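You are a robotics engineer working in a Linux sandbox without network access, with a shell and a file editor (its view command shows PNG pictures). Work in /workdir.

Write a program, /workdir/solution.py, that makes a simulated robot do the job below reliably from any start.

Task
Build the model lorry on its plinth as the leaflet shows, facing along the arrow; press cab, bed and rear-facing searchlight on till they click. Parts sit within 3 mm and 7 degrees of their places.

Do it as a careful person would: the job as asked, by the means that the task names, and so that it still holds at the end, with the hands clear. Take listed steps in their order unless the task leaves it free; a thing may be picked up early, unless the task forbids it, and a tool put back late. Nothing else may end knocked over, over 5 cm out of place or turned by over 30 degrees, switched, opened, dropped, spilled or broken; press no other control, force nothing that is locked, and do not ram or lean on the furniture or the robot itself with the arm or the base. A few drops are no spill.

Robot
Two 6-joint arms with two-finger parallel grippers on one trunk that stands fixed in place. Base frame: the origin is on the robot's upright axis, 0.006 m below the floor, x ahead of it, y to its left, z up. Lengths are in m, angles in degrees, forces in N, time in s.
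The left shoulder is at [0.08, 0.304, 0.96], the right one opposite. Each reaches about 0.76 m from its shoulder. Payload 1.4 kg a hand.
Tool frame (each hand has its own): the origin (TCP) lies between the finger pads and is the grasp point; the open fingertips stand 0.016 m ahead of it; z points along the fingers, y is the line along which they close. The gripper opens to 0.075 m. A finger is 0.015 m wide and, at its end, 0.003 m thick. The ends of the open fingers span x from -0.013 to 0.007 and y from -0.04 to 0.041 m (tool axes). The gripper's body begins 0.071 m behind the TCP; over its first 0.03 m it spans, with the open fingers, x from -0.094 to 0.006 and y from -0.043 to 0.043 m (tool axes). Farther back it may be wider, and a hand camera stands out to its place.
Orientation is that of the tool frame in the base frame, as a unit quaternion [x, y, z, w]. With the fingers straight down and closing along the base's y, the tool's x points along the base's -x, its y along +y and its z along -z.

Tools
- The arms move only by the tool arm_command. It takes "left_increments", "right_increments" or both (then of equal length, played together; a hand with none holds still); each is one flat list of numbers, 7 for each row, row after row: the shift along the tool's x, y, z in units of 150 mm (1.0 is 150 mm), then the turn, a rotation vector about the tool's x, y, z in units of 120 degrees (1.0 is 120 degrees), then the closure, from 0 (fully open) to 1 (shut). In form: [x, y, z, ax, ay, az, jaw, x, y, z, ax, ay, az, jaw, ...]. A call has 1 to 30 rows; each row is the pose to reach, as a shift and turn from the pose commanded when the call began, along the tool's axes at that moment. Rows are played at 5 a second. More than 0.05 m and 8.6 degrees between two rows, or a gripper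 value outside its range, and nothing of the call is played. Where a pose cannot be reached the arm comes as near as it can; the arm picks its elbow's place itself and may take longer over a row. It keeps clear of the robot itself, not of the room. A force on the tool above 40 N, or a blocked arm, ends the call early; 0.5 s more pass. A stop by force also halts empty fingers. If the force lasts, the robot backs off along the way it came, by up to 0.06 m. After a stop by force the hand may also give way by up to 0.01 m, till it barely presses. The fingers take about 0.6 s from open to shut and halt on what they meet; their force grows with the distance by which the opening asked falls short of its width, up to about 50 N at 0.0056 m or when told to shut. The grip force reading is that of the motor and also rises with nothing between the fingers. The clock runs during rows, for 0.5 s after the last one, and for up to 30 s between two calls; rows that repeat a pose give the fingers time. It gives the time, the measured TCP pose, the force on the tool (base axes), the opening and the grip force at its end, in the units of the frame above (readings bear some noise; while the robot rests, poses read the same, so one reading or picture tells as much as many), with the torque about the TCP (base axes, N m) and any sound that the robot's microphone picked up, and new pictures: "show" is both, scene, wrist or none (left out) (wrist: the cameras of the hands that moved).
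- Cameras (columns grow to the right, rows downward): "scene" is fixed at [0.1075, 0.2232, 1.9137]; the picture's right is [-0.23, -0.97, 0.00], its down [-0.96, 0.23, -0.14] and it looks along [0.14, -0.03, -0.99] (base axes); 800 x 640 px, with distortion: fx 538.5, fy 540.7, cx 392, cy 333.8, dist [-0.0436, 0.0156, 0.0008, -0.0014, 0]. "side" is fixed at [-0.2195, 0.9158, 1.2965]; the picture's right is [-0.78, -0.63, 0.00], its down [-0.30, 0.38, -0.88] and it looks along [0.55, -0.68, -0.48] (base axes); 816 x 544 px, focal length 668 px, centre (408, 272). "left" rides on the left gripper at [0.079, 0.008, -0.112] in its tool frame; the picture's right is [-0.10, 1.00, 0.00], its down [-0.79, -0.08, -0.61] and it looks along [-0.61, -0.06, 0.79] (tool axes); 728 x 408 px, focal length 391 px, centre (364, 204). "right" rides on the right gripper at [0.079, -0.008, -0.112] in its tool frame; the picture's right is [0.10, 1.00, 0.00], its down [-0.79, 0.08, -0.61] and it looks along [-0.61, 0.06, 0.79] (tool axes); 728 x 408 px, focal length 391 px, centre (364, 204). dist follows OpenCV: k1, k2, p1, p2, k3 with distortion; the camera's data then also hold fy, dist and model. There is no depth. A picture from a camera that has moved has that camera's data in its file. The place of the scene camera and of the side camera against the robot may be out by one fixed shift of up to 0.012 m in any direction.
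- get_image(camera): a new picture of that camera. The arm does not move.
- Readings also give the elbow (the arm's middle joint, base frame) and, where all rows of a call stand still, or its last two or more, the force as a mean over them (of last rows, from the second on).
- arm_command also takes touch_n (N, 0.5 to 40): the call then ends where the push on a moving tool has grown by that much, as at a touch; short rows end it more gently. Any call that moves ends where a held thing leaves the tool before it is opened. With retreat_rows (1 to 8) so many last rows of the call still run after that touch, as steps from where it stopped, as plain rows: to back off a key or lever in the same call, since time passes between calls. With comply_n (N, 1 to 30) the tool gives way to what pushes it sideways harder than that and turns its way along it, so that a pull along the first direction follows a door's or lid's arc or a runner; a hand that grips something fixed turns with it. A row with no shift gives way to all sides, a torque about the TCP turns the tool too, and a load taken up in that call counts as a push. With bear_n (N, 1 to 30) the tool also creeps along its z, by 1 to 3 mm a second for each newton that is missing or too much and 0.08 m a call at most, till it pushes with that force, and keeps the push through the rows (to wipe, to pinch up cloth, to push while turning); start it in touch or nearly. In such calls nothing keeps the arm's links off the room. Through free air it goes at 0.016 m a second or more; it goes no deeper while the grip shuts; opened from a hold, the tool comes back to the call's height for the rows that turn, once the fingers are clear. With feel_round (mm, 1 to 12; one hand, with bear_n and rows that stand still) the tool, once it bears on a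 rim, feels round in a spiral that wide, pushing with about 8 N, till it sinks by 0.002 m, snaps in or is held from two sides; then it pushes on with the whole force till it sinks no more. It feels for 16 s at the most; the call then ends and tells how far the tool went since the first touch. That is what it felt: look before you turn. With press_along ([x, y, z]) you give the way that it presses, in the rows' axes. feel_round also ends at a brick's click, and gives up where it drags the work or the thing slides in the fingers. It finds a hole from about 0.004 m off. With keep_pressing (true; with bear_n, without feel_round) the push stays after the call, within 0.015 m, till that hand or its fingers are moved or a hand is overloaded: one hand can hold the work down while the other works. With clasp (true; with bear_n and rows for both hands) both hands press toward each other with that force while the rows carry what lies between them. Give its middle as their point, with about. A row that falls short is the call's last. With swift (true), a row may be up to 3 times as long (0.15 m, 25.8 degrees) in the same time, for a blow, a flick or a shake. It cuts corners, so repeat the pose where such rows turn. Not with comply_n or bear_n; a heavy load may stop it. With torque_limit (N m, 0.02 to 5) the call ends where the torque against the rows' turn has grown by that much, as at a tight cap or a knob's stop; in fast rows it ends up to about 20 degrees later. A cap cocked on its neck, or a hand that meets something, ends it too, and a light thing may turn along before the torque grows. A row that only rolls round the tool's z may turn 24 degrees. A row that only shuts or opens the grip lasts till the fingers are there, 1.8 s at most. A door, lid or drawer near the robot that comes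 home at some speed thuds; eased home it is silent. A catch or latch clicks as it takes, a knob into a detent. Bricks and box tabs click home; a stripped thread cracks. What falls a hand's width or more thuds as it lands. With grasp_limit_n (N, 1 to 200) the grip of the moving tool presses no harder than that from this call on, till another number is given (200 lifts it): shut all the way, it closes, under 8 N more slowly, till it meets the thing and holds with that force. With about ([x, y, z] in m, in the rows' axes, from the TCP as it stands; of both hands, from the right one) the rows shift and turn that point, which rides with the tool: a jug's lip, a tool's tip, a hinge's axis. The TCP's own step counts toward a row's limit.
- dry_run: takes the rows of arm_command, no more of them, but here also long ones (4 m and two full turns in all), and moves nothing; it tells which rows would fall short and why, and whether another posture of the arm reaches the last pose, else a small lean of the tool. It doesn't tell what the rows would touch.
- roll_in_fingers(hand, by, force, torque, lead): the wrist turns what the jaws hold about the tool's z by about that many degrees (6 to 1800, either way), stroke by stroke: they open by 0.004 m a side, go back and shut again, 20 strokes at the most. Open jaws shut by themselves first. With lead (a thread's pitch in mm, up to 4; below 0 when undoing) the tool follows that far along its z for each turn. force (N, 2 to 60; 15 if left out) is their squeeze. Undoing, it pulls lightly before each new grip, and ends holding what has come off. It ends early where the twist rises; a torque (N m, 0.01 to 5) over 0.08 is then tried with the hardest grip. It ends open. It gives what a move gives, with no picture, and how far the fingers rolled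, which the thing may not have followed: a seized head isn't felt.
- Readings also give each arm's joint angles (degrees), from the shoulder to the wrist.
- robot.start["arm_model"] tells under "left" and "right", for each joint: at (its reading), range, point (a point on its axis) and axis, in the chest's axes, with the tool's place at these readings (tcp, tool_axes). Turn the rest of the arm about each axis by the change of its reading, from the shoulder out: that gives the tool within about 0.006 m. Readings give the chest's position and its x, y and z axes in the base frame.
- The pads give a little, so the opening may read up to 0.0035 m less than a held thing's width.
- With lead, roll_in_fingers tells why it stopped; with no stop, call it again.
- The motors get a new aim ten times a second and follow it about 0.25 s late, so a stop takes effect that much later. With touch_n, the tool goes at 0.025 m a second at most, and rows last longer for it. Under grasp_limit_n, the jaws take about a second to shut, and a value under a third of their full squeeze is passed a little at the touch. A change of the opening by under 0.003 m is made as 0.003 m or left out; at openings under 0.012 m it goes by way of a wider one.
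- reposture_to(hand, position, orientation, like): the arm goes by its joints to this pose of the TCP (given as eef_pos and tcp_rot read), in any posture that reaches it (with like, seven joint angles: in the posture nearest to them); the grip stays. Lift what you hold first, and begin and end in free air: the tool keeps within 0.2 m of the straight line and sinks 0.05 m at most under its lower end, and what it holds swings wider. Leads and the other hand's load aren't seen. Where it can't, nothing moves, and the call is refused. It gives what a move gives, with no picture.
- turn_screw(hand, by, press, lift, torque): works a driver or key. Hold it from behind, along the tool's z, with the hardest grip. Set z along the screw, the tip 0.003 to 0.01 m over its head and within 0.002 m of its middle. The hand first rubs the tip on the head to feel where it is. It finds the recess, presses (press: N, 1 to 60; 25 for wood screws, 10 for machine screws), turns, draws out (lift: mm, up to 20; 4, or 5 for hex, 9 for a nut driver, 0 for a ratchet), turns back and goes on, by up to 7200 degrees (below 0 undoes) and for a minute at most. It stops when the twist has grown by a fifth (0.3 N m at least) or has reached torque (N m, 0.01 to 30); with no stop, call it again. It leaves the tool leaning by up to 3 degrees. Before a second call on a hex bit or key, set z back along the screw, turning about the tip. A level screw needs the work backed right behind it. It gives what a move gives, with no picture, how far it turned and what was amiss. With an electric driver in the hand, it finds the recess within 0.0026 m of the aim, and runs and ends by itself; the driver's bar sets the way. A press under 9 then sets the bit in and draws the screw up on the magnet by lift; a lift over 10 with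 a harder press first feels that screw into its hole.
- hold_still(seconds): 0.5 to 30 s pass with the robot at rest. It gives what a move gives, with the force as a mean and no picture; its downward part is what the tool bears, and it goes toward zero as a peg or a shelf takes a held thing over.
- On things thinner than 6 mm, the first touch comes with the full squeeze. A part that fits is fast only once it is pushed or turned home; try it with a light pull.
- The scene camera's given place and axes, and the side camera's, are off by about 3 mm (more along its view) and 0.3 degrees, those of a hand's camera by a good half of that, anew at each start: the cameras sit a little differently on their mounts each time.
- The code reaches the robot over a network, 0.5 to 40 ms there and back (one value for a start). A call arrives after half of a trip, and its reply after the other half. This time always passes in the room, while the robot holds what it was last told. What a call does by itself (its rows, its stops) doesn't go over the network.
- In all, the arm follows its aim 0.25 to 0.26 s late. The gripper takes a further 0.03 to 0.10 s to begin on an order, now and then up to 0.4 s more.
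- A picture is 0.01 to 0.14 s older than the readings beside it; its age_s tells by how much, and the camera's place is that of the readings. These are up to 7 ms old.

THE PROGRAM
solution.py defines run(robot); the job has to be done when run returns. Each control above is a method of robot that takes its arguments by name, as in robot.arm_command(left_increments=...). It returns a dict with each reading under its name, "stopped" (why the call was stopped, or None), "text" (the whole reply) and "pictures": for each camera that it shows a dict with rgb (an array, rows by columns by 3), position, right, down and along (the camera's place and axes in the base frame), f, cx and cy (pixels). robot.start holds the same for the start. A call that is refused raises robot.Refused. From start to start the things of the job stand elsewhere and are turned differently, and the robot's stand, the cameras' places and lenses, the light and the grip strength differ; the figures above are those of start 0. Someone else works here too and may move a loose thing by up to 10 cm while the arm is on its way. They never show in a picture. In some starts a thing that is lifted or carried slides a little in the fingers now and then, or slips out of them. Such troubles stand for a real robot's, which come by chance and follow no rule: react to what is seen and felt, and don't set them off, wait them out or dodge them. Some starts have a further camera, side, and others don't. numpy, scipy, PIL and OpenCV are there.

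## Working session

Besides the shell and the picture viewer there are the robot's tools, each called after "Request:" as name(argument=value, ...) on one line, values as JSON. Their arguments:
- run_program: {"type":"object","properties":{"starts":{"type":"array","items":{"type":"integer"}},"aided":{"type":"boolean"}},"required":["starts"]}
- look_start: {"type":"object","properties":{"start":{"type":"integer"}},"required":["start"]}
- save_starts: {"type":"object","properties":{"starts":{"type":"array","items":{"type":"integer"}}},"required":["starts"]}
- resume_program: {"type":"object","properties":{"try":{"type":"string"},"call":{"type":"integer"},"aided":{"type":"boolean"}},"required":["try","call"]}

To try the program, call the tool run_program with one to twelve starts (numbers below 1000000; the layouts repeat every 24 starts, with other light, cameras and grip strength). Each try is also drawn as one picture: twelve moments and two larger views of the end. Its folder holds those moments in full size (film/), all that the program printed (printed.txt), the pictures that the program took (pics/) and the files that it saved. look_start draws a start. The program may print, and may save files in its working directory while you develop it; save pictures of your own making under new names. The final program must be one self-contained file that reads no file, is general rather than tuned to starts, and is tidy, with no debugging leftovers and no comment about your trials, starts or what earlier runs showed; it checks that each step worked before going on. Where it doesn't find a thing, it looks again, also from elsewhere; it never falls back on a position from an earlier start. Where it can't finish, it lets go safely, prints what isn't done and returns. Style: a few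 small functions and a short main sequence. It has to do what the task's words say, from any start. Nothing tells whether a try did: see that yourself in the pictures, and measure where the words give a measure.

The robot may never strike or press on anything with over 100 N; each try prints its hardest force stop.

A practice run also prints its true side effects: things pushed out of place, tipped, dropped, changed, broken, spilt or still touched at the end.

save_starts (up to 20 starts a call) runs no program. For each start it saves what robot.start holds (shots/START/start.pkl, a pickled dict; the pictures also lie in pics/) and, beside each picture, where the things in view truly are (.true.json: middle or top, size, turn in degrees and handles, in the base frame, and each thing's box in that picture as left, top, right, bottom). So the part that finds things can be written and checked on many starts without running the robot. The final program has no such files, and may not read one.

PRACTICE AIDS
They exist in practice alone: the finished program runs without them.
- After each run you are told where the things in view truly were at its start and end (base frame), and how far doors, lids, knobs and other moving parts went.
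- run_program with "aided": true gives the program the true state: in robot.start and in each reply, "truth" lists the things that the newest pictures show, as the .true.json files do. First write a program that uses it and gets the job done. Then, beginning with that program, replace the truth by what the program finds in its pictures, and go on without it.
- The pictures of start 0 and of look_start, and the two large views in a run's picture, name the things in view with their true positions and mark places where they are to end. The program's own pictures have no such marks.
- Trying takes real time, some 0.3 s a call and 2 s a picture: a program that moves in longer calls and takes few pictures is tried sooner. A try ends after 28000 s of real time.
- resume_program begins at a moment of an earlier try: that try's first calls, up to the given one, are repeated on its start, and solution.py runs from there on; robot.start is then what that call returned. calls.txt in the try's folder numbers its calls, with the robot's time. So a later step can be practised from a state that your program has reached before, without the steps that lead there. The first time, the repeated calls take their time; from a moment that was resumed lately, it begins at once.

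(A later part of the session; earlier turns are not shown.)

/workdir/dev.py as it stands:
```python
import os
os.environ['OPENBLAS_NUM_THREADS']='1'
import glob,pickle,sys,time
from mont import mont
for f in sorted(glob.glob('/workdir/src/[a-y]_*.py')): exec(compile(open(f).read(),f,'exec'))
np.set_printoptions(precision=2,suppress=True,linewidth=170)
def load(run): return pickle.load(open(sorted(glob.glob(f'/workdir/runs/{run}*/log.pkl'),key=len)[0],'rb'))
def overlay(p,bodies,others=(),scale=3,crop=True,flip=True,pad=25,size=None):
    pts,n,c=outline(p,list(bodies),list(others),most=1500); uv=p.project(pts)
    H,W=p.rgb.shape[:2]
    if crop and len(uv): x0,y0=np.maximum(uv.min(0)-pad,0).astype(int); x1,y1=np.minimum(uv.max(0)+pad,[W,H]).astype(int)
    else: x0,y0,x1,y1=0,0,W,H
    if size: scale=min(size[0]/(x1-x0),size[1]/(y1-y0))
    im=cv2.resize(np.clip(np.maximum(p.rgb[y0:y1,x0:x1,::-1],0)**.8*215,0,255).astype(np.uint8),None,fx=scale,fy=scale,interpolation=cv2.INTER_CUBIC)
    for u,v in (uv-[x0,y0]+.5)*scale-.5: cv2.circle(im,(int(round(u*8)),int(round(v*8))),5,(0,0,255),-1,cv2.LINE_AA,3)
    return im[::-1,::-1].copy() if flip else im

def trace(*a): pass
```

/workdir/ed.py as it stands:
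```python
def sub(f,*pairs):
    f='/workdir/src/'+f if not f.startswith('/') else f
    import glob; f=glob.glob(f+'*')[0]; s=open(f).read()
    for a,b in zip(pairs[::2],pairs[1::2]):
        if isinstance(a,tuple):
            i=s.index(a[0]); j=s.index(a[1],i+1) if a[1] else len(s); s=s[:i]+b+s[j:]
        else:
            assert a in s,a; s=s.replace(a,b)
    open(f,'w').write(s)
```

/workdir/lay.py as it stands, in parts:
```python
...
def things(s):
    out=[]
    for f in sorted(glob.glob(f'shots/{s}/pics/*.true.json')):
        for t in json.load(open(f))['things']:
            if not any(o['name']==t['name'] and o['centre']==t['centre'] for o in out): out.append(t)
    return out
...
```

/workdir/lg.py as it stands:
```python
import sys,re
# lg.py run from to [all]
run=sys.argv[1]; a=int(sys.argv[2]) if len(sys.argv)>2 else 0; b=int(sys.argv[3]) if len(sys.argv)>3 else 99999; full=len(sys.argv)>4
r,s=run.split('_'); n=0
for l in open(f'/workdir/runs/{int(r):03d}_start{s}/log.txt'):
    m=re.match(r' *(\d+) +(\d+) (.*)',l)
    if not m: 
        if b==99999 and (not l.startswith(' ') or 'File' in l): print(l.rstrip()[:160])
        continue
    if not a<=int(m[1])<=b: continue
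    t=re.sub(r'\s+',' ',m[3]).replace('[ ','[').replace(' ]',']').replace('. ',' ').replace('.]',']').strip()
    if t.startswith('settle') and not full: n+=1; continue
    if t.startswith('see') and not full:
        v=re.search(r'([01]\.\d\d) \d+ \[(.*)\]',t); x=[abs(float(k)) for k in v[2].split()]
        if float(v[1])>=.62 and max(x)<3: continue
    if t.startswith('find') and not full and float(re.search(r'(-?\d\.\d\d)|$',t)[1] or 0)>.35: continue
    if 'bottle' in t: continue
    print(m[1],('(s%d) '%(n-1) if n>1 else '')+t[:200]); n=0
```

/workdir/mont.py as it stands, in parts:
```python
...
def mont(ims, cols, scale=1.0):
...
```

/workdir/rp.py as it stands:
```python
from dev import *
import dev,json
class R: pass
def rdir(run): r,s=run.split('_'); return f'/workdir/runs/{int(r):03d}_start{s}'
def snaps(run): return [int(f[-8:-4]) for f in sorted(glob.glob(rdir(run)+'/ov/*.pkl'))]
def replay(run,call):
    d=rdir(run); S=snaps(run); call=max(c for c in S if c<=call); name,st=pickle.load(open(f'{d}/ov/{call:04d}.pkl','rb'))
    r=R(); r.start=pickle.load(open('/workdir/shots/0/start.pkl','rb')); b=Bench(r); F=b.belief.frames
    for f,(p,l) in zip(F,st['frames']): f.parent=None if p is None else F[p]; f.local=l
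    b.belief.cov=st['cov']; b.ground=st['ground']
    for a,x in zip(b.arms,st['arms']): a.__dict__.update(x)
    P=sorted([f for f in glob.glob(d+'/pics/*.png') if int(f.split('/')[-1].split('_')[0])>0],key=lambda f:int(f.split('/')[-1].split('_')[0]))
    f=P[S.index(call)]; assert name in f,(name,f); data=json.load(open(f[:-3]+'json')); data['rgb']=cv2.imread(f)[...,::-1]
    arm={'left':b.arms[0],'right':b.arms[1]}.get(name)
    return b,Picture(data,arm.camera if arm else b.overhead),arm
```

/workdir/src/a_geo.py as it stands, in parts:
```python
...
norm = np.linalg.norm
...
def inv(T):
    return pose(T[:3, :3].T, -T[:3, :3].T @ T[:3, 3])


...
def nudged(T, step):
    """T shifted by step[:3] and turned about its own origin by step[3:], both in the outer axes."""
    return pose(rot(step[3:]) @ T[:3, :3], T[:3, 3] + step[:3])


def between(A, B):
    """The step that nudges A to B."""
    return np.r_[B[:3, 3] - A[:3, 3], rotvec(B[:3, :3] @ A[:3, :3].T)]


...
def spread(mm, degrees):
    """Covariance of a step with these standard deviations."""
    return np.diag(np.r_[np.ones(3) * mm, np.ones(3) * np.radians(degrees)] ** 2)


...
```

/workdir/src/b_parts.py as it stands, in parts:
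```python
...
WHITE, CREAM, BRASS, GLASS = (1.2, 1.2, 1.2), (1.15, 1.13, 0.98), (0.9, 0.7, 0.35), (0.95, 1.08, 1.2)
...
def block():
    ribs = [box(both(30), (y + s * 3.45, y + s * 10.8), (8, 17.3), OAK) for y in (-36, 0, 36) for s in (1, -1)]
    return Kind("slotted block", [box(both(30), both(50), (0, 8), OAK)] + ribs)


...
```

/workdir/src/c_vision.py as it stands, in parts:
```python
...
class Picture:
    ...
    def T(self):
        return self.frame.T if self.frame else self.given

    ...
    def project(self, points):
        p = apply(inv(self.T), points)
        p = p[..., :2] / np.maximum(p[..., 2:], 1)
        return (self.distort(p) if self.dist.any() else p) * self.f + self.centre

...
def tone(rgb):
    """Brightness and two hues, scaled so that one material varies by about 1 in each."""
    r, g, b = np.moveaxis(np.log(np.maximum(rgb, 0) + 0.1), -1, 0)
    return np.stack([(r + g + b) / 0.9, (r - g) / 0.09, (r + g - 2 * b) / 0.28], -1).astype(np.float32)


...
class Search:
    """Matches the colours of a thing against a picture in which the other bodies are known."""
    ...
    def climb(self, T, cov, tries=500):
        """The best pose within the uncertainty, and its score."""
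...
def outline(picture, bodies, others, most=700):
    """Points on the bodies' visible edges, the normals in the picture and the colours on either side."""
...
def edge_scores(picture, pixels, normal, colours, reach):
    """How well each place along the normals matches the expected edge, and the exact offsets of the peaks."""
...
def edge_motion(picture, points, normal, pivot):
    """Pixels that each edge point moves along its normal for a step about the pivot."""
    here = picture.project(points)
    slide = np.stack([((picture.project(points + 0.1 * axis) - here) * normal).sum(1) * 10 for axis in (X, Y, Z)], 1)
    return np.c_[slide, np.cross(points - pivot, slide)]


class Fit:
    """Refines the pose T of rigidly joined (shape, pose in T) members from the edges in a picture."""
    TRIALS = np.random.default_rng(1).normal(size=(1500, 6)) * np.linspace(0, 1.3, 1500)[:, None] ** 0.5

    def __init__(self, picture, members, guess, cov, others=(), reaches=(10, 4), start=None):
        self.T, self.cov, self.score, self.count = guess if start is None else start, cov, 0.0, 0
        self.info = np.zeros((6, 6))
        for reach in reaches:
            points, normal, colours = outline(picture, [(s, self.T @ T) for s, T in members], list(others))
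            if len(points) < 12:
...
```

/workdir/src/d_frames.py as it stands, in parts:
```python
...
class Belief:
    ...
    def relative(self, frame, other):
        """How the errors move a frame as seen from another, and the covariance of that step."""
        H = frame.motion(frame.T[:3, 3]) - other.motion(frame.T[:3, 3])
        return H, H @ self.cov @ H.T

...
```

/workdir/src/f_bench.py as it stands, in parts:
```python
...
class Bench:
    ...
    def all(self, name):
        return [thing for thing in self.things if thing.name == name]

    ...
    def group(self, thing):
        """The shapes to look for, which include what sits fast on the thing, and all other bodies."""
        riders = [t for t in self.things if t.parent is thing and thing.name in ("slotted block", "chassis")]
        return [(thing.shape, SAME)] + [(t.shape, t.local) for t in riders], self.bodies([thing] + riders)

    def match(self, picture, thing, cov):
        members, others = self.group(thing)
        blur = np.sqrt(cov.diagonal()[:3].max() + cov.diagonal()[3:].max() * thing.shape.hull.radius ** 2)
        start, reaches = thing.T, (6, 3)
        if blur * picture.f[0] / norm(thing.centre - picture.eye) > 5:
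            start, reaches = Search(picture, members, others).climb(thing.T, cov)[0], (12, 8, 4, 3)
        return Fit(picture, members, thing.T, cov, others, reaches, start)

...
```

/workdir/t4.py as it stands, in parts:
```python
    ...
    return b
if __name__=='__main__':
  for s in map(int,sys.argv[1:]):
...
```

```bash
cd /workdir && cat > t7.py <<'E'
from rp import *
ims=[]
for c in (658,662,677):
    b,p,a=replay('13_2',c); t=b['slotted block']; m,o=b.group(t)
    f=Fit(p,m,t.T,spread(8,3),o,(14,10,8,6,4,3))
    print(c,f.score,between(t.T,f.T)*[1,1,1,57,57,57],np.sqrt(b.belief.relative(t,p.frame)[1].diagonal())*[1,1,1,57,57,57],t.T[:3,3],b.table.T[2,3], np.degrees(a.joints))
    ims.append(overlay(p,[(s,f.T@L) for s,L in m],o,size=(640,640)))
cv2.imwrite('v/a.png',mont(ims,3))
E
python3 t7.py; python3 lg.py 13_2 0 60 | grep calib;  grep -n "see r" runs/013_start2/log.txt | awk '$2>440 && $2<505' | cut -c1-120 | head -40
```

```text
658 0.6740537345045313 [ 1.81  1.17 -2.76  0.89  0.05 -0.32] [3.32 3.02 1.05 1.02 1.02 2.97] [ 559.87 -256.88  741.64] 741.6576847065244 [-17.57  59.2   67.48  55.38 -39.5   86.28]
662 0.5210211483368049 [-1.2  -2.38 -1.29  0.76  0.66 -0.3 ] [1.4  2.09 1.32 0.62 0.42 0.37] [ 561.85 -256.22  740.53] 741.7173521347146 [ 23.93  71.3   35.53  81.18  29.52 -78.25]
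677 0.49838794042681966 [ 0.47  2.47 -1.75 -2.13 -0.73 -0.28] [0.73 0.93 0.99 0.51 0.34 0.22] [ 561.2  -256.18  741.3 ] 741.9282556859002 [ 19.37  68.67  53.42  61.64  29.23 -85.45]
16 calibrated left [-0.2 0.9 0.6 2.1 -1.5 -4.5] [8.8 0.9 0.2 -0.1 -1.6 -0.2] 744.19 [511.5 31.5 756.1]
31 calibrated right [-0.7 0.2 0.5 -1.8 -3.3 -0] [-5.7 -5.7 3.4 0 -1 0.2] 741.76 [513.3 32.9 753.7]
416: 442  640   see r bed 0.74 1051 [-1.2  0.1 -1.3  0.   0.3  0.2]
420: 445  642   see r bed 0.73 1067 [0.7 0.3 0.1 0.  0.  0. ]
423: 448  644   see r bed 0.73 989 [-0.7  0.6 -0.   0.   0.   0.1]
426: 452  647   see r bed 0.74 978 [ 0.3  0.  -0.3  0.1  0.2  0.3]
427: 455  655   see r bed 0.71 977 [ 0.  -0.1 -0.  -0.1 -0.1  0. ]
429: 455  655   see r chassis 0.91 36 [ 2.6 -0.3  1.3  0.4  0.2  0.7]
430: 457  658   see r bed 0.72 901 [ 0. -0. -0. -0. -0. -0.]
432: 457  658   see r chassis 0.54 56 [ 1.9  0.3 -2.2  0.  -0.1  0.2]
448: 472  674   see r bed 0.79 739 [-0.  -0.3  0.4 -0.7 -0.  -0.1]
450: 472  675   see r chassis 0.64 69 [-3.6 -1.6  2.1 -0.   0.   0.1]
464: 485  689   see r bed 0.79 738 [-0.1 -0.2  0.4 -0.1  0.1 -0.1]
465: 485  689   see r chassis 0.62 64 [ 0.5 -2.  -0.1  0.  -0.  -0.1]
470: 489  693   see r bed 0.79 734 [ 0.  -0.1  0.  -0.  -0.  -0. ]
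471: 489  693   see r chassis 0.59 64 [-0.1 -1.3 -0.1  0.1 -0.  -0. ]
478: 494  701   see r bed 0.82 721 [-0.2 -0.   0.3 -0.1  0.1 -0.1]
479: 494  701   see r chassis 0.61 62 [-0.6 -0.5 -0.1  0.  -0.1  0.1]
481: 496  705   see r bed 0.82 721 [ 0.  -0.1 -0.  -0.1 -0.  -0. ]
482: 496  705   see r chassis 0.60 62 [-0.3 -1.2 -0.1  0.1 -0.   0.1]
488: 501  711   see r bed 0.78 735 [ 0. -0. -0. -0. -0.  0.]
489: 501  711   see r chassis 0.55 63 [ 0.  -1.5  0.   0.1 -0.   0. ]
493: 504  714   see r bed 0.78 734 [-0. -0. -0. -0. -0. -0.]
494: 504  714   see r chassis 0.52 63 [ 0.2 -0.9  0.   0.1  0.   0. ]
```

View /workdir/v/a.png

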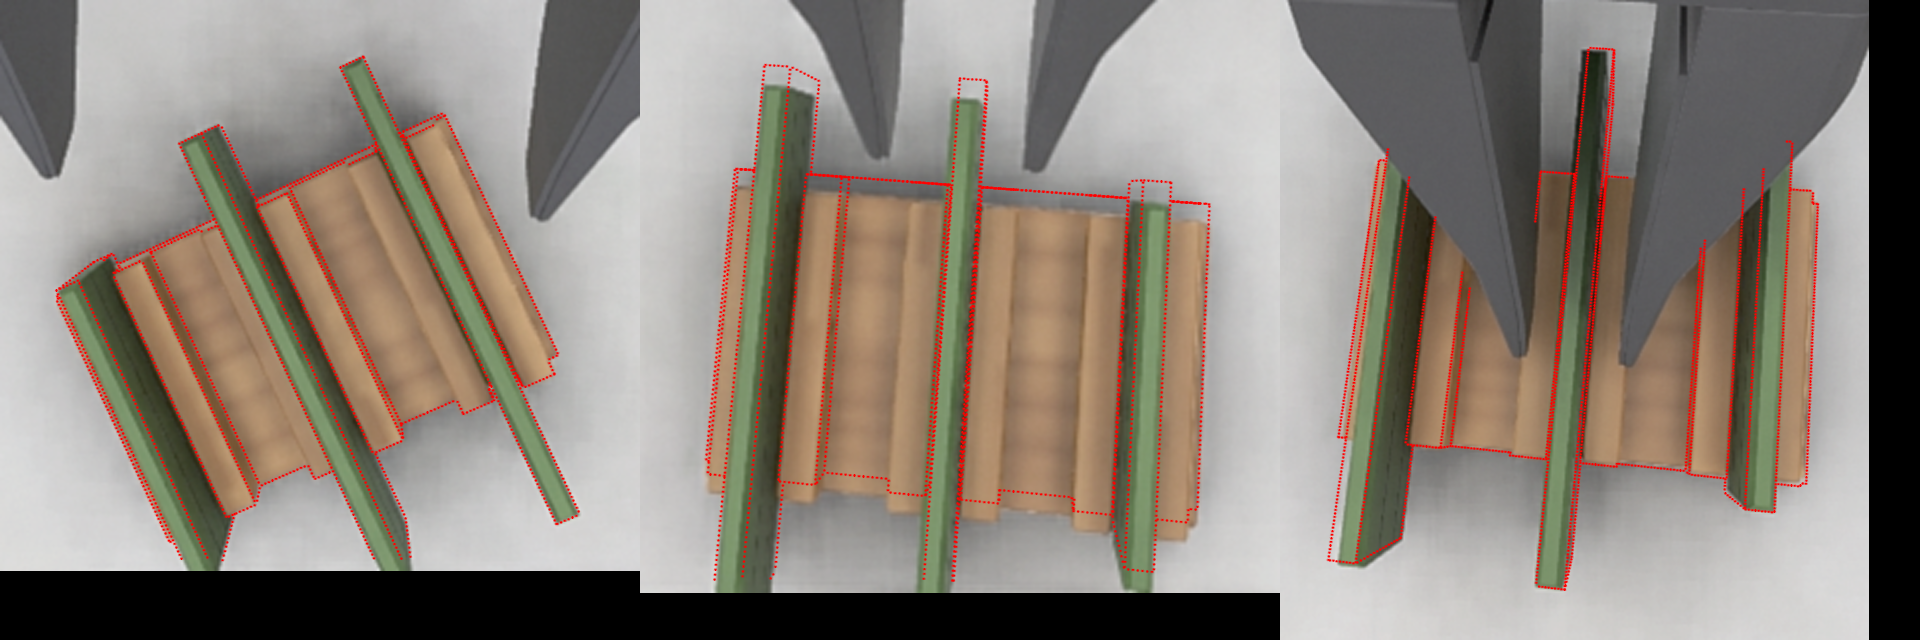

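```bash
cd /workdir && for r in 0 1 2; do grep -E "see . cab" runs/013_start$r/log.txt | awk '{printf "%s:%s ", $1,$6}'; echo; done
```

```text
336:0.77 339:1.00 340:1.00 343:0.96 347:0.82 349:0.58 351:0.65 360:0.55 362:0.55 365:0.47 
354:0.78 357:0.93 359:0.95 361:0.92 365:0.81 368:0.73 370:0.67 382:0.68 387:0.68 392:0.68 394:0.68 403:0.89 407:0.90 409:0.89 412:0.82 418:0.79 420:0.64 422:0.58 428:0.64 430:0.62 433:0.59 435:0.64 438:0.62 441:0.60 443:0.61 453:0.61 456:0.56 458:0.62 460:0.62 463:0.57 465:0.58 467:0.63 474:0.61 476:0.61 479:0.59 481:0.56 486:0.58 496:0.64 499:0.60 510:0.74 
309:0.76 313:0.86 316:0.84 320:0.75 325:0.78 327:0.83 329:0.82 333:0.81 338:0.81 340:0.80 349:0.61 353:0.91 355:0.89 360:0.81 365:0.86 367:0.69 369:0.66 376:0.70 381:0.67 383:0.67 392:0.86 395:0.96 397:0.95 399:0.89 405:0.80 407:0.70 409:0.67 417:0.68 421:0.36 432:0.83 
```

```bash
cd /workdir && cat > hv.py <<'E'
from rp import *
# hv.py name cols size run:calls...   refit and show
ims=[]; name=sys.argv[1]; S=int(sys.argv[3])
for a in sys.argv[4:]:
  run,cs=a.split(':')
  for c in cs.split(','):
    b,p,a=replay(run,int(c)); t=min(b.all(name),key=lambda t:norm(t.centre-p.eye-150*p.T[:3,2])); m,o=b.group(t)
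    f=Fit(p,m,t.T,spread(2,2),o,(8,6,4,3))
    im=overlay(p,[(s,f.T@L) for s,L in m],o,size=(S,S),pad=8); cv2.putText(im,'%s %s %.2f'%(run,c,f.score),(2,14),0,.5,(255,0,0),2); ims.append(im)
cv2.imwrite('v/a.png',mont(ims,int(sys.argv[2])))
E
python3 hv.py cab 4 400 13_0:336,349,360 13_1:370,403,428,453,510 13_2:349,376,409,432
```

```text
(no output)
```

View /workdir/v/a.png

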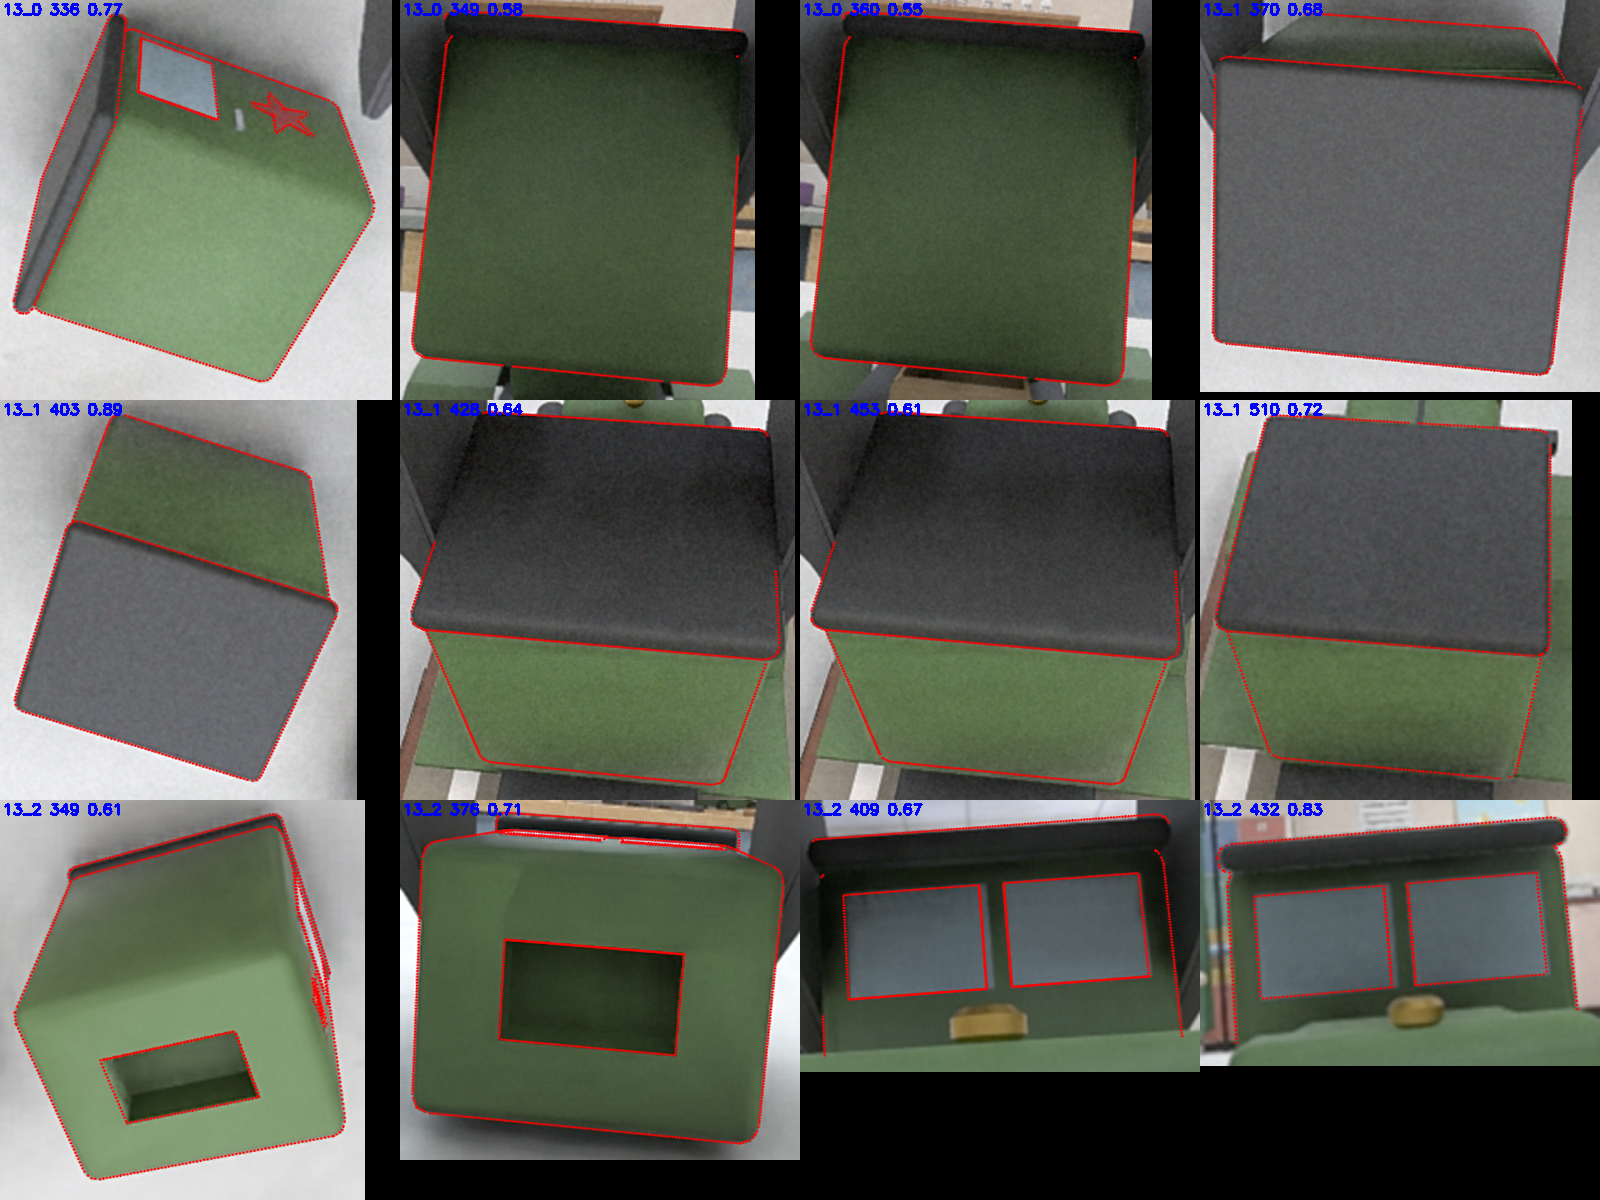

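```bash
cd /workdir && python3 - <<'E'
from ed import sub
sub('b_',"(s * 2, s * 24), (40, 57), GLASS","(s * 1.5, s * 24.2), (40, 57), GLASS")
E
cat > mkbench.py <<'E'
from rp import *
import re
out=[]; rng=np.random.default_rng(0)
for run in sys.argv[2:]:
    last={}
    for l in open(rdir(run)+'/log.txt'):
        m=re.match(r' *(\d+) +\d+ +see [lr] (.*?) ([01]\.\d\d) (\d+) ',l)
        if not m or int(m[4])<100: continue
        c,name=int(m[1]),m[2]
        if c-last.get(name,-99)<9: continue
        last[name]=c
        b,p,a=replay(run,c); t=min(b.all(name),key=lambda t:norm(t.centre-p.eye-150*p.T[:3,2])); mm,o=b.group(t)
        best=None
        for k in range(8):
            s=nudged(t.T,rng.normal(size=6)*[2,2,2,.01,.01,.02]*(k>0))
            if k%2: s=Search(p,mm,o).climb(s,spread(3,1.5))[0]
            f=Fit(p,mm,t.T,spread(3,2),o,(10,6,4,3) if k else (6,4,3),s)
            if best is None or f.score>best.score+.01: best=f
        out.append((run,c,b.things.index(t),best.T,best.score))
pickle.dump(out,open(sys.argv[1],'wb')); print(len(out))
E
(python3 mkbench.py bm1.pkl 13_0 13_1 & python3 mkbench.py bm2.pkl 13_2 13_9; wait)
python3 - <<'E'
import pickle,numpy as np,collections
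L=pickle.load(open('/workdir/bm1.pkl','rb'))+pickle.load(open('/workdir/bm2.pkl','rb'))
d=collections.defaultdict(list)
for r in L: d[r[2]].append(r[4])
for k in sorted(d): print(k,len(d[k]),np.percentile(d[k],[0,10,50,90]).round(2))
E
```

```text
110
138
0 48 [0.46 0.7  0.87 0.96]
3 41 [0.37 0.62 0.85 0.91]
4 25 [0.67 0.72 0.8  0.83]
5 6 [0.59 0.59 0.6  0.66]
6 30 [0.55 0.58 0.74 0.88]
7 7 [0.82 0.84 0.87 0.97]
8 15 [0.59 0.69 0.72 0.81]
9 16 [0.57 0.68 0.71 0.74]
10 15 [0.69 0.7  0.78 0.8 ]
11 16 [0.66 0.68 0.83 0.87]
12 20 [0.07 0.64 0.74 0.87]
14 4 [0.52 0.54 0.58 0.64]
15 5 [0.4  0.41 0.53 0.57]
```

```bash
cd /workdir && cp -r src src_013 && cat > newfit.py <<'E'
P=dict(n=1500,k=40,rounds=2,infl=1.3,pen=0.004,rs=2.5,floor=0.1,wc=2.0,maxreach=30,outer=4,w0=5)
class Fit2:
    """Refines the pose T of rigidly joined (shape, pose in T) members from the edges in a picture."""
    TRIALS = np.random.default_rng(1).normal(size=(1500, 6)) * np.linspace(0, 1.6, 1500)[:, None] ** 0.5

    def __init__(self, picture, members, guess, cov, others=(), start=None):
        self.T, self.cov, self.score, self.count = guess if start is None else start, cov, 0.0, 0
        self.info, self.prior = np.zeros((6, 6)), np.linalg.inv(cov)
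        for _ in range(P['outer']):
            points, normal, colours = outline(picture, [(s, self.T @ T) for s, T in members], list(others))
            if len(points) < 12:
                self.score = 0.0
                return
            J = edge_motion(picture, points, normal, self.T[:3, 3])
            reach = int(np.clip(P['rs'] * np.sqrt(np.percentile(((J @ cov) * J).sum(1), 90)) + 2, 3, P['maxreach']))
            score, offset = edge_scores(picture, picture.project(points), normal, colours, reach)
            worth = np.clip((norm(tone(colours[0]) - tone(colours[1]), axis=1) - 0.7) / P['wc'], P['floor'], 1)
            strayed = between(guess, self.T)
            some = slice(None, None, len(J) // 250 + 1)
            step = self.explore(J[some], score[some], worth[some], strayed) if reach > 4 else np.zeros(6)
            step = self.descend(J, score, offset, worth, step, strayed)
            if np.sqrt(np.mean((J @ step) ** 2)) < 0.8:
                break

    def explore(self, J, score, worth, strayed):
        """The best of many trial steps, each drawn toward the edges near it."""
        reach, rows, worth = score.shape[1] // 2 + 8, np.arange(len(J)), worth / worth.sum()
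        score = np.pad(np.minimum(2 * score, 1), ((0, 0), (8, 8))).astype(np.float32)
        places, squares = np.arange(-reach, reach + 1, dtype=np.float32), (J[:, :, None] * J[:, None]).reshape(-1, 36)
        index = lambda steps: np.clip(np.rint(steps @ J.T).astype(int) + reach, 0, 2 * reach)

        def near(width):
            kernel = np.exp(-0.5 * ((places - places[:, None]) / width) ** 2)
            votes = score @ kernel + 1e-6
            return np.minimum(votes, 1) * worth[:, None], (score * places) @ kernel / votes

        def best_of(steps, votes, count):
            penalty = P['pen'] * (((steps + strayed) @ self.prior) * (steps + strayed)).sum(1)
            return steps[np.argsort(penalty - votes[rows, index(steps)].sum(1))[:count]]

        best, cov = np.zeros(6), np.linalg.inv(self.prior)
        for widest in (max(reach / P['w0'] - 1.5, 1.5), 1.5)[:P['rounds']]:
            steps = best + self.TRIALS @ np.linalg.cholesky(cov).T
            for width in np.geomspace(widest, 1, 4):
                votes, target = near(width)
                steps = best_of(steps, votes, P['k'])
                for _ in range(2):
                    at = index(steps)
                    weight, prior = votes[rows, at], 2 * P['pen'] * width ** 2 * self.prior
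                    steps = np.linalg.solve((weight @ squares).reshape(-1, 6, 6) + prior, ((weight * target[rows, at]) @ J - prior @ strayed)[..., None])[..., 0]
            best = best_of(np.r_[steps, [best]], votes, 1)[0]
            cov = np.linalg.inv(self.prior + 2 * (votes[rows, index(best)] @ squares).reshape(6, 6))
        return best

    def descend(self, J, score, offset, worth, step, strayed):
        rows = np.arange(len(J))
        for width in np.geomspace(1.6, 0.8, 6):
            miss = offset - (J @ step)[:, None]
            vote = score / (1 + (miss / width) ** 2) ** 2
            best = vote.argmax(1)
            weight = vote[rows, best] * min(1, 300 / len(J))
            self.info = (J.T * weight) @ J
            self.cov = np.linalg.inv(self.info + self.prior)
            step = self.cov @ ((J.T * weight) @ offset[rows, best] - self.prior @ strayed)
        self.T, self.count = nudged(self.T, step), worth.sum()
        self.score = np.average(np.minimum(3 * (score / (1 + (miss / 1.2) ** 4)).max(1), 1), weights=worth)
        return step
E
cat > bm.py <<'E'
from rp import *
import collections
exec(open('newfit.py').read())
L=pickle.load(open('bm1.pkl','rb'))+pickle.load(open('bm2.pkl','rb'))
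L=[l for l in L if l[4]>.5]
def old(p,m,T,cov,o,t):
    blur = np.sqrt(cov.diagonal()[:3].max() + cov.diagonal()[3:].max() * t.shape.hull.radius ** 2); start,reaches=T,(6,3)
    if blur * p.f[0] / norm(t.centre - p.eye) > 5: start, reaches = Search(p,m,o).climb(T, cov)[0], (12, 8, 4, 3)
    return Fit(p,m,T,cov,o,reaches,start)
def new(p,m,T,cov,o,t): return Fit2(p,m,T,cov,o)
def newc(p,m,T,cov,o,t): return Fit2(p,m,T,cov,o,Search(p,m,o).climb(T, cov)[0])
def test(fn,sig,stated,every=2,**kw):
    P0=dict(P); P.update(kw); rng=np.random.default_rng(0); R=[]; tt=0
    for run,c,k,T,s in L[::every]:
        b,p,a=replay(run,c); t=b.things[k]; m,o=b.group(t)
        g=nudged(T,np.sqrt(sig.diagonal())*rng.normal(size=6)); t0=time.process_time(); f=fn(p,m,g,stated,o,t); tt+=time.process_time()-t0
        pts,n,_=outline(p,[(s_,T@l) for s_,l in m],o); e=np.sqrt(np.mean((edge_motion(p,pts,n,T[:3,3])@between(T,f.T))**2))
        R.append((e,f.score,k,run,c))
    e=np.array([r[0] for r in R]); s=np.array([r[1] for r in R]); ok=e<1; bad=e>2
    print(fn.__name__,kw,'ok %.2f bad %.2f'%(ok.mean(),bad.mean()),'t %.3f'%(tt/len(R)),'okscore',np.percentile(s[ok],[0,5,25,50]),'badscore',np.percentile(s[bad],[50,75,100]) if bad.any() else '',[(r[3],r[4],r[2],round(r[0],1),round(r[1],2)) for r in R if r[0]>2][:6],flush=True)
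    P.update(P0)
if __name__=='__main__': exec(sys.argv[1])
E
(python3 bm.py "S=spread(3,1.5)
test(old,S,S);test(new,S,S);test(newc,S,S)" & python3 bm.py "S=spread(3,1.2)
test(old,S,S/4);test(new,S,S/4)" | sed 's/^/   under: /'; wait) | sed 's/np.float64//g'
```

```text
old {} ok 0.95 bad 0.02 t 0.106 okscore [0.51 0.59 0.71 0.8 ] badscore [0.39 0.61 0.82] [('13_0', 360, 3, (2.7), (0.31)), ('13_1', 201, 0, (3.1), (0.82)), ('13_1', 433, 6, (9.1), (0.39))]
   under: old {} ok 0.49 bad 0.43 t 0.033 okscore [0.49 0.58 0.7  0.79] badscore [0.29 0.46 0.87] [('13_0', 49, 8, (12.3), (0.05)), ('13_0', 103, 0, (4.7), (0.49)), ('13_0', 119, 10, (5.2), (0.26)), ('13_0', 153, 0, (6.7), (0.4)), ('13_0', 176, 3, (3.5), (0.5)), ('13_0', 202, 0, (3.3), (0.71))]
   under: new {} ok 0.86 bad 0.08 t 0.050 okscore [0.46 0.58 0.73 0.8 ] badscore [0.57 0.68 0.87] [('13_0', 202, 0, (2.7), (0.81)), ('13_0', 263, 11, (9.3), (0.55)), ('13_0', 311, 12, (6.1), (0.41)), ('13_1', 201, 0, (3.0), (0.87)), ('13_1', 226, 11, (10.1), (0.61)), ('13_1', 443, 6, (2.9), (0.59))]
new {} ok 0.96 bad 0.02 t 0.056 okscore [0.45 0.59 0.72 0.79] badscore [0.73 0.79 0.85] [('13_1', 201, 0, (3.0), (0.85)), ('13_1', 443, 6, (2.5), (0.61))]
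newc {} ok 0.97 bad 0.02 t 0.090 okscore [0.45 0.58 0.72 0.79] badscore [0.72 0.78 0.84] [('13_1', 201, 0, (3.2), (0.84)), ('13_1', 443, 6, (2.6), (0.6))]
```

```bash
cd /workdir && (python3 bm.py "S=spread(3,1.2)
test(new,S,S/4,rs=4);test(new,S,S/4,rs=4,pen=.001);test(new,S,S/4,rs=5,pen=.0005);S=spread(6,2.5);test(new,S,S,rs=4,pen=.001);test(new,S,S,rs=4,pen=.001,maxreach=45);test(newc,S,S,rs=4,pen=.001)" > o1 & python3 bm.py "S=spread(1.2,.6)
test(old,S,S,1);test(new,S,S,1,rs=4,pen=.001);test(new,S,S,1,rs=4,pen=.004);test(new,S,S*9,1,rs=4,pen=.001)" >o2; wait); cat o1 o2 | sed 's/np.float64//g;s/[()]//g'
```

```text
new {'rs': 4} ok 0.88 bad 0.05 t 0.052 okscore [0.45 0.57 0.73 0.8 ] badscore [0.65 0.79 0.87] ['13_0', 202, 0, 3.3, 0.81, '13_0', 263, 11, 9.3, 0.55, '13_1', 201, 0, 3.0, 0.87, '13_1', 443, 6, 2.9, 0.58, '13_2', 188, 0, 3.1, 0.71, '13_2', 287, 3, 11.4, 0.27]
new {'rs': 4, 'pen': 0.001} ok 0.93 bad 0.03 t 0.050 okscore [0.46 0.59 0.72 0.8 ] badscore [0.65 0.75 0.87] ['13_1', 201, 0, 3.0, 0.87, '13_1', 433, 6, 2.0, 0.57, '13_1', 443, 6, 2.9, 0.59, '13_2', 188, 0, 3.1, 0.71]
new {'rs': 5, 'pen': 0.0005} ok 0.93 bad 0.02 t 0.050 okscore [0.46 0.59 0.72 0.79] badscore [0.72 0.79 0.86] ['13_1', 201, 0, 3.0, 0.86, '13_1', 443, 6, 2.9, 0.59, '13_2', 188, 0, 3.2, 0.72]
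new {'rs': 4, 'pen': 0.001} ok 0.95 bad 0.02 t 0.069 okscore [0.47 0.58 0.72 0.79] badscore [0.47 0.64 0.81] ['13_0', 153, 0, 22.5, 0.47, '13_1', 201, 0, 5.7, 0.81, '13_1', 605, 4, 56.3, 0.25]
new {'rs': 4, 'pen': 0.001, 'maxreach': 45} ok 0.97 bad 0.02 t 0.081 okscore [0.44 0.57 0.71 0.78] badscore [0.69 0.74 0.8 ] ['13_1', 201, 0, 5.8, 0.8, '13_1', 433, 6, 2.2, 0.57]
newc {'rs': 4, 'pen': 0.001} ok 0.96 bad 0.03 t 0.094 okscore [0.47 0.59 0.72 0.8 ] badscore [0.64 0.77 0.79] ['13_0', 202, 0, 11.3, 0.76, '13_1', 201, 0, 8.0, 0.52, '13_1', 433, 6, 8.9, 0.47, '13_2', 188, 0, 3.5, 0.79]
old {} ok 0.95 bad 0.03 t 0.026 okscore [0.45 0.6  0.71 0.79] badscore [0.25 0.39 0.61] ['13_0', 272, 11, 2.9, 0.38, '13_1', 226, 11, 10.1, 0.61, '13_1', 433, 6, 7.8, 0.2, '13_1', 463, 6, 3.7, 0.2, '13_1', 474, 6, 6.3, 0.42, '13_1', 496, 6, 7.6, 0.23]
new {'rs': 4, 'pen': 0.001} ok 0.99 bad 0.00 t 0.043 okscore [0.44 0.58 0.7  0.79] badscore  []
new {'rs': 4, 'pen': 0.004} ok 0.99 bad 0.00 t 0.046 okscore [0.44 0.58 0.7  0.79] badscore  []
new {'rs': 4, 'pen': 0.001} ok 0.99 bad 0.00 t 0.051 okscore [0.44 0.57 0.7  0.79] badscore  []
```

```bash
cd /workdir && for r in 0 1 2; do grep -E "PLACED|LOWERED cab|pressed|!!" runs/013_start$r/log.txt | sed 's/  */ /g' | cut -c1-130 | head -22; done; cat jd.py; python3 jd.py 13_0 365 370
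```

```text
 63 140 PLACED axle [-0.7 -1.2 1.6 -2. -0.9 -0.1]
 108 195 PLACED axle [-0.3 0.3 -0.1 0. -1.6 0. ]
 170 270 PLACED axle [ 0.3 1. 0.4 0.1 -0.2 0.1]
 207 322 PLACED chassis [-0.5 1.3 -0.2 -0.2 0.4 -0.2]
 285 430 PLACED bonnet [ 0.1 0.3 1.5 -0.9 0.2 0.1]
 331 492 PLACED radiator [ 0.1 0.5 -1. 0.7 0.3 -0.9]
 365 549 LOWERED cab 0 [ 1. -0. 1.8 0.3 -0.2 0.3]
 366 552 pressed 12 [ 1.8 -0.2 1.5 0.3 -0.4 0.4] [2.4, 1.6, 13.5]
 367 555 !! heard: snap
 367 555 pressed 18 [ 1.3 2. -1. 0.7 -0.4 0.6] [-1.0, -2.0, 18.5]
 368 557 pressed 24 [ 0.8 3.5 -3.9 1. -0.2 0.9] [-1.8, -4.3, 24.1]
 369 561 !! stops so far: 1 / stopped in row 4 (right hand): the arm was blocked; the commanded pose is now the measured one
 63 139 PLACED axle [ 0.8 0.4 -0. -0. -1.8 0. ]
 125 213 PLACED axle [-1.4 -0.5 0.3 -0. -1.1 0.6]
 158 260 PLACED axle [ 1.5 1. 0.2 -0. -0.7 0.2]
 210 326 PLACED chassis [-0.8 0.9 0.1 -0.3 0.5 -0.3]
 247 382 PLACED bonnet [-0.1 0. 1.1 -0.9 0.1 -0.5]
 350 545 PLACED radiator [-0.1 0.1 -0.8 0.1 0.4 0.2]
 394 600 LOWERED cab 0 [-1.3 1.8 -0.4 1. 1. -0.4]
 433 648 LOWERED cab 0 [-0.1 0.5 7.4 -0.6 0.1 0. ]
 441 660 LOWERED cab 1 [ 0.2 -0.2 7.8 0.7 0.4 -0.1]
 456 681 LOWERED cab 2 [-1.7 -0.6 7.8 0.2 0.1 0.9]
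 463 693 LOWERED cab 3 [-1.4 0. 7.7 0.2 0.1 0.2]
 479 715 LOWERED cab 4 [ 0.2 -0.5 7.4 0.3 -0.2 1. ]
 499 742 LOWERED cab 5 [ 1.4 -0.5 1. 0.6 0.1 0.2]
 500 745 pressed 12 [ 2.1 -0.2 0.4 0.6 -0. 0.2] [1.5, 1.2, 12.9]
 501 747 pressed 18 [2.5 0.5 0.1 0.7 0. 0.3] [-0.6, -1.0, 16.2]
 502 749 !! heard: snap
 502 749 pressed 24 [ 2.2 0.4 -0.7 0.7 0.1 0.3] [-2.4, -2.1, 22.9]
 503 751 pressed 29 [ 0.8 1.6 -1.7 0.9 0.4 0.3] [-3.8, -2.6, 28.0]
 504 753 pressed 33 [-0.6 2.9 -6.8 1.2 0.7 0.2] [-2.8, -3.1, 30.2]
 510 760 PLACED cab [ 1.6 -0.8 -0. -0.7 -0.6 0.3]
 73 150 PLACED axle [ 0.8 -0.1 -0.1 -0.3 -0.6 0.8]
 107 193 PLACED axle [ 0.6 0.6 -0. -0.1 0.9 0.2]
 142 237 PLACED axle [-1.1 0.1 0.2 -0.2 -0.4 0.3]
 193 300 PLACED chassis [-0.6 1.5 0.7 -0.3 0.1 -0.1]
 233 357 PLACED bonnet [-0. 0.3 0.7 0.4 0. -0.3]
 303 449 PLACED radiator [-0.7 0.4 -0.6 0.8 0.5 -1. ]
 340 496 LOWERED cab 0 [-0.5 0. -1.2 -0.3 0.5 -1.1]
 383 547 LOWERED cab 0 [-1.8 -1.9 0.5 -0.4 0. -0.2]
 421 607 LOWERED cab 0 [-0.5 -0.3 1. -0.2 0.2 0.4]
 422 610 pressed 12 [-0.8 -0.4 -0.3 -0.2 0.3 0.3] [-0.2, -0.4, 9.9]
 423 612 pressed 18 [-0.8 -0. -1.3 -0. 0.3 0.3] [-0.3, -0.9, 17.9]
 424 614 !! heard: snap
 424 614 pressed 24 [-0.3 2. -4.8 0.7 0.2 0.3] [-1.0, 0.0, 24.2]
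 425 616 pressed 29 [ -0.2 3.4 -10.1 1.3 0.1 0.2] [-1.1, 0.1, 28.8]
 426 618 pressed 33 [ -0.5 3.4 -10.7 1.3 0.1 0.2] [-1.5, 0.2, 33.5]
 432 625 PLACED cab [ 0.5 1.1 0.4 0.2 -0.3 -1.8]
 568 796 pressed 12 [-1.1 3. 4.1 0.6 -0.3 0. ] [4.4, 1.6, 13.6]
 569 798 pressed 18 [-1.4 3.9 3.8 0.6 -0.3 0.1] [-4.2, -1.7, 15.8]
 570 800 pressed 24 [-1.9 5.9 2.3 0.9 -0.3 0.1] [0.3, 0.7, 22.8]
 571 802 pressed 29 [-2.3 7.4 -2.3 1.2 -0.3 0.1] [-0.2, 0.8, 28.1]
 572 805 pressed 33 [-2.5 7.7 -2.6 1.2 -0.2 0.1] [3.4, 1.5, 31.6]
 578 813 PLACED bed [-0.8 2.5 1.2 -0.3 -6.1 -1.8]
from dev import *
r,s=sys.argv[1].split('_'); D=pickle.load(open(f'runs/{int(r):03d}_start{s}/data.pkl','rb')); dg=np.degrees; last={}
f=lambda v,p=1:' '.join('%.*f'%(p,x) for x in v)
for c,side,read,aim,F,bias,fr,gap in [x for x in D if len(x)==8]:
    if int(sys.argv[2])<=c<=int(sys.argv[3]): print(c,side[0],'d',f(dg(read-last[side]),2),'| lag',f(dg(aim-read)),'| F',f(F[:3],0),*(['| q',f(dg(read),0),'| b',f(dg(bias)),'f',f(dg(fr))] if c==int(sys.argv[3]) else []))
    last[side]=read
366 r d 0.12 0.21 0.09 0.03 0.06 0.01 | lag 0.0 5.1 3.1 7.4 5.6 -0.0 | F 2 2 14
367 r d -0.00 0.17 0.42 0.19 -0.19 -0.10 | lag 0.0 7.8 4.3 11.3 8.5 0.1 | F -1 -2 18
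368 r d 0.05 0.40 -0.03 0.49 -0.05 -0.18 | lag -0.0 10.2 6.3 14.9 11.3 0.2 | F -2 -4 24
369 r d -0.12 -1.72 1.72 -2.09 0.20 -0.22 | lag 0.0 0.0 0.0 0.0 0.0 0.0 | F -9 -7 2
```

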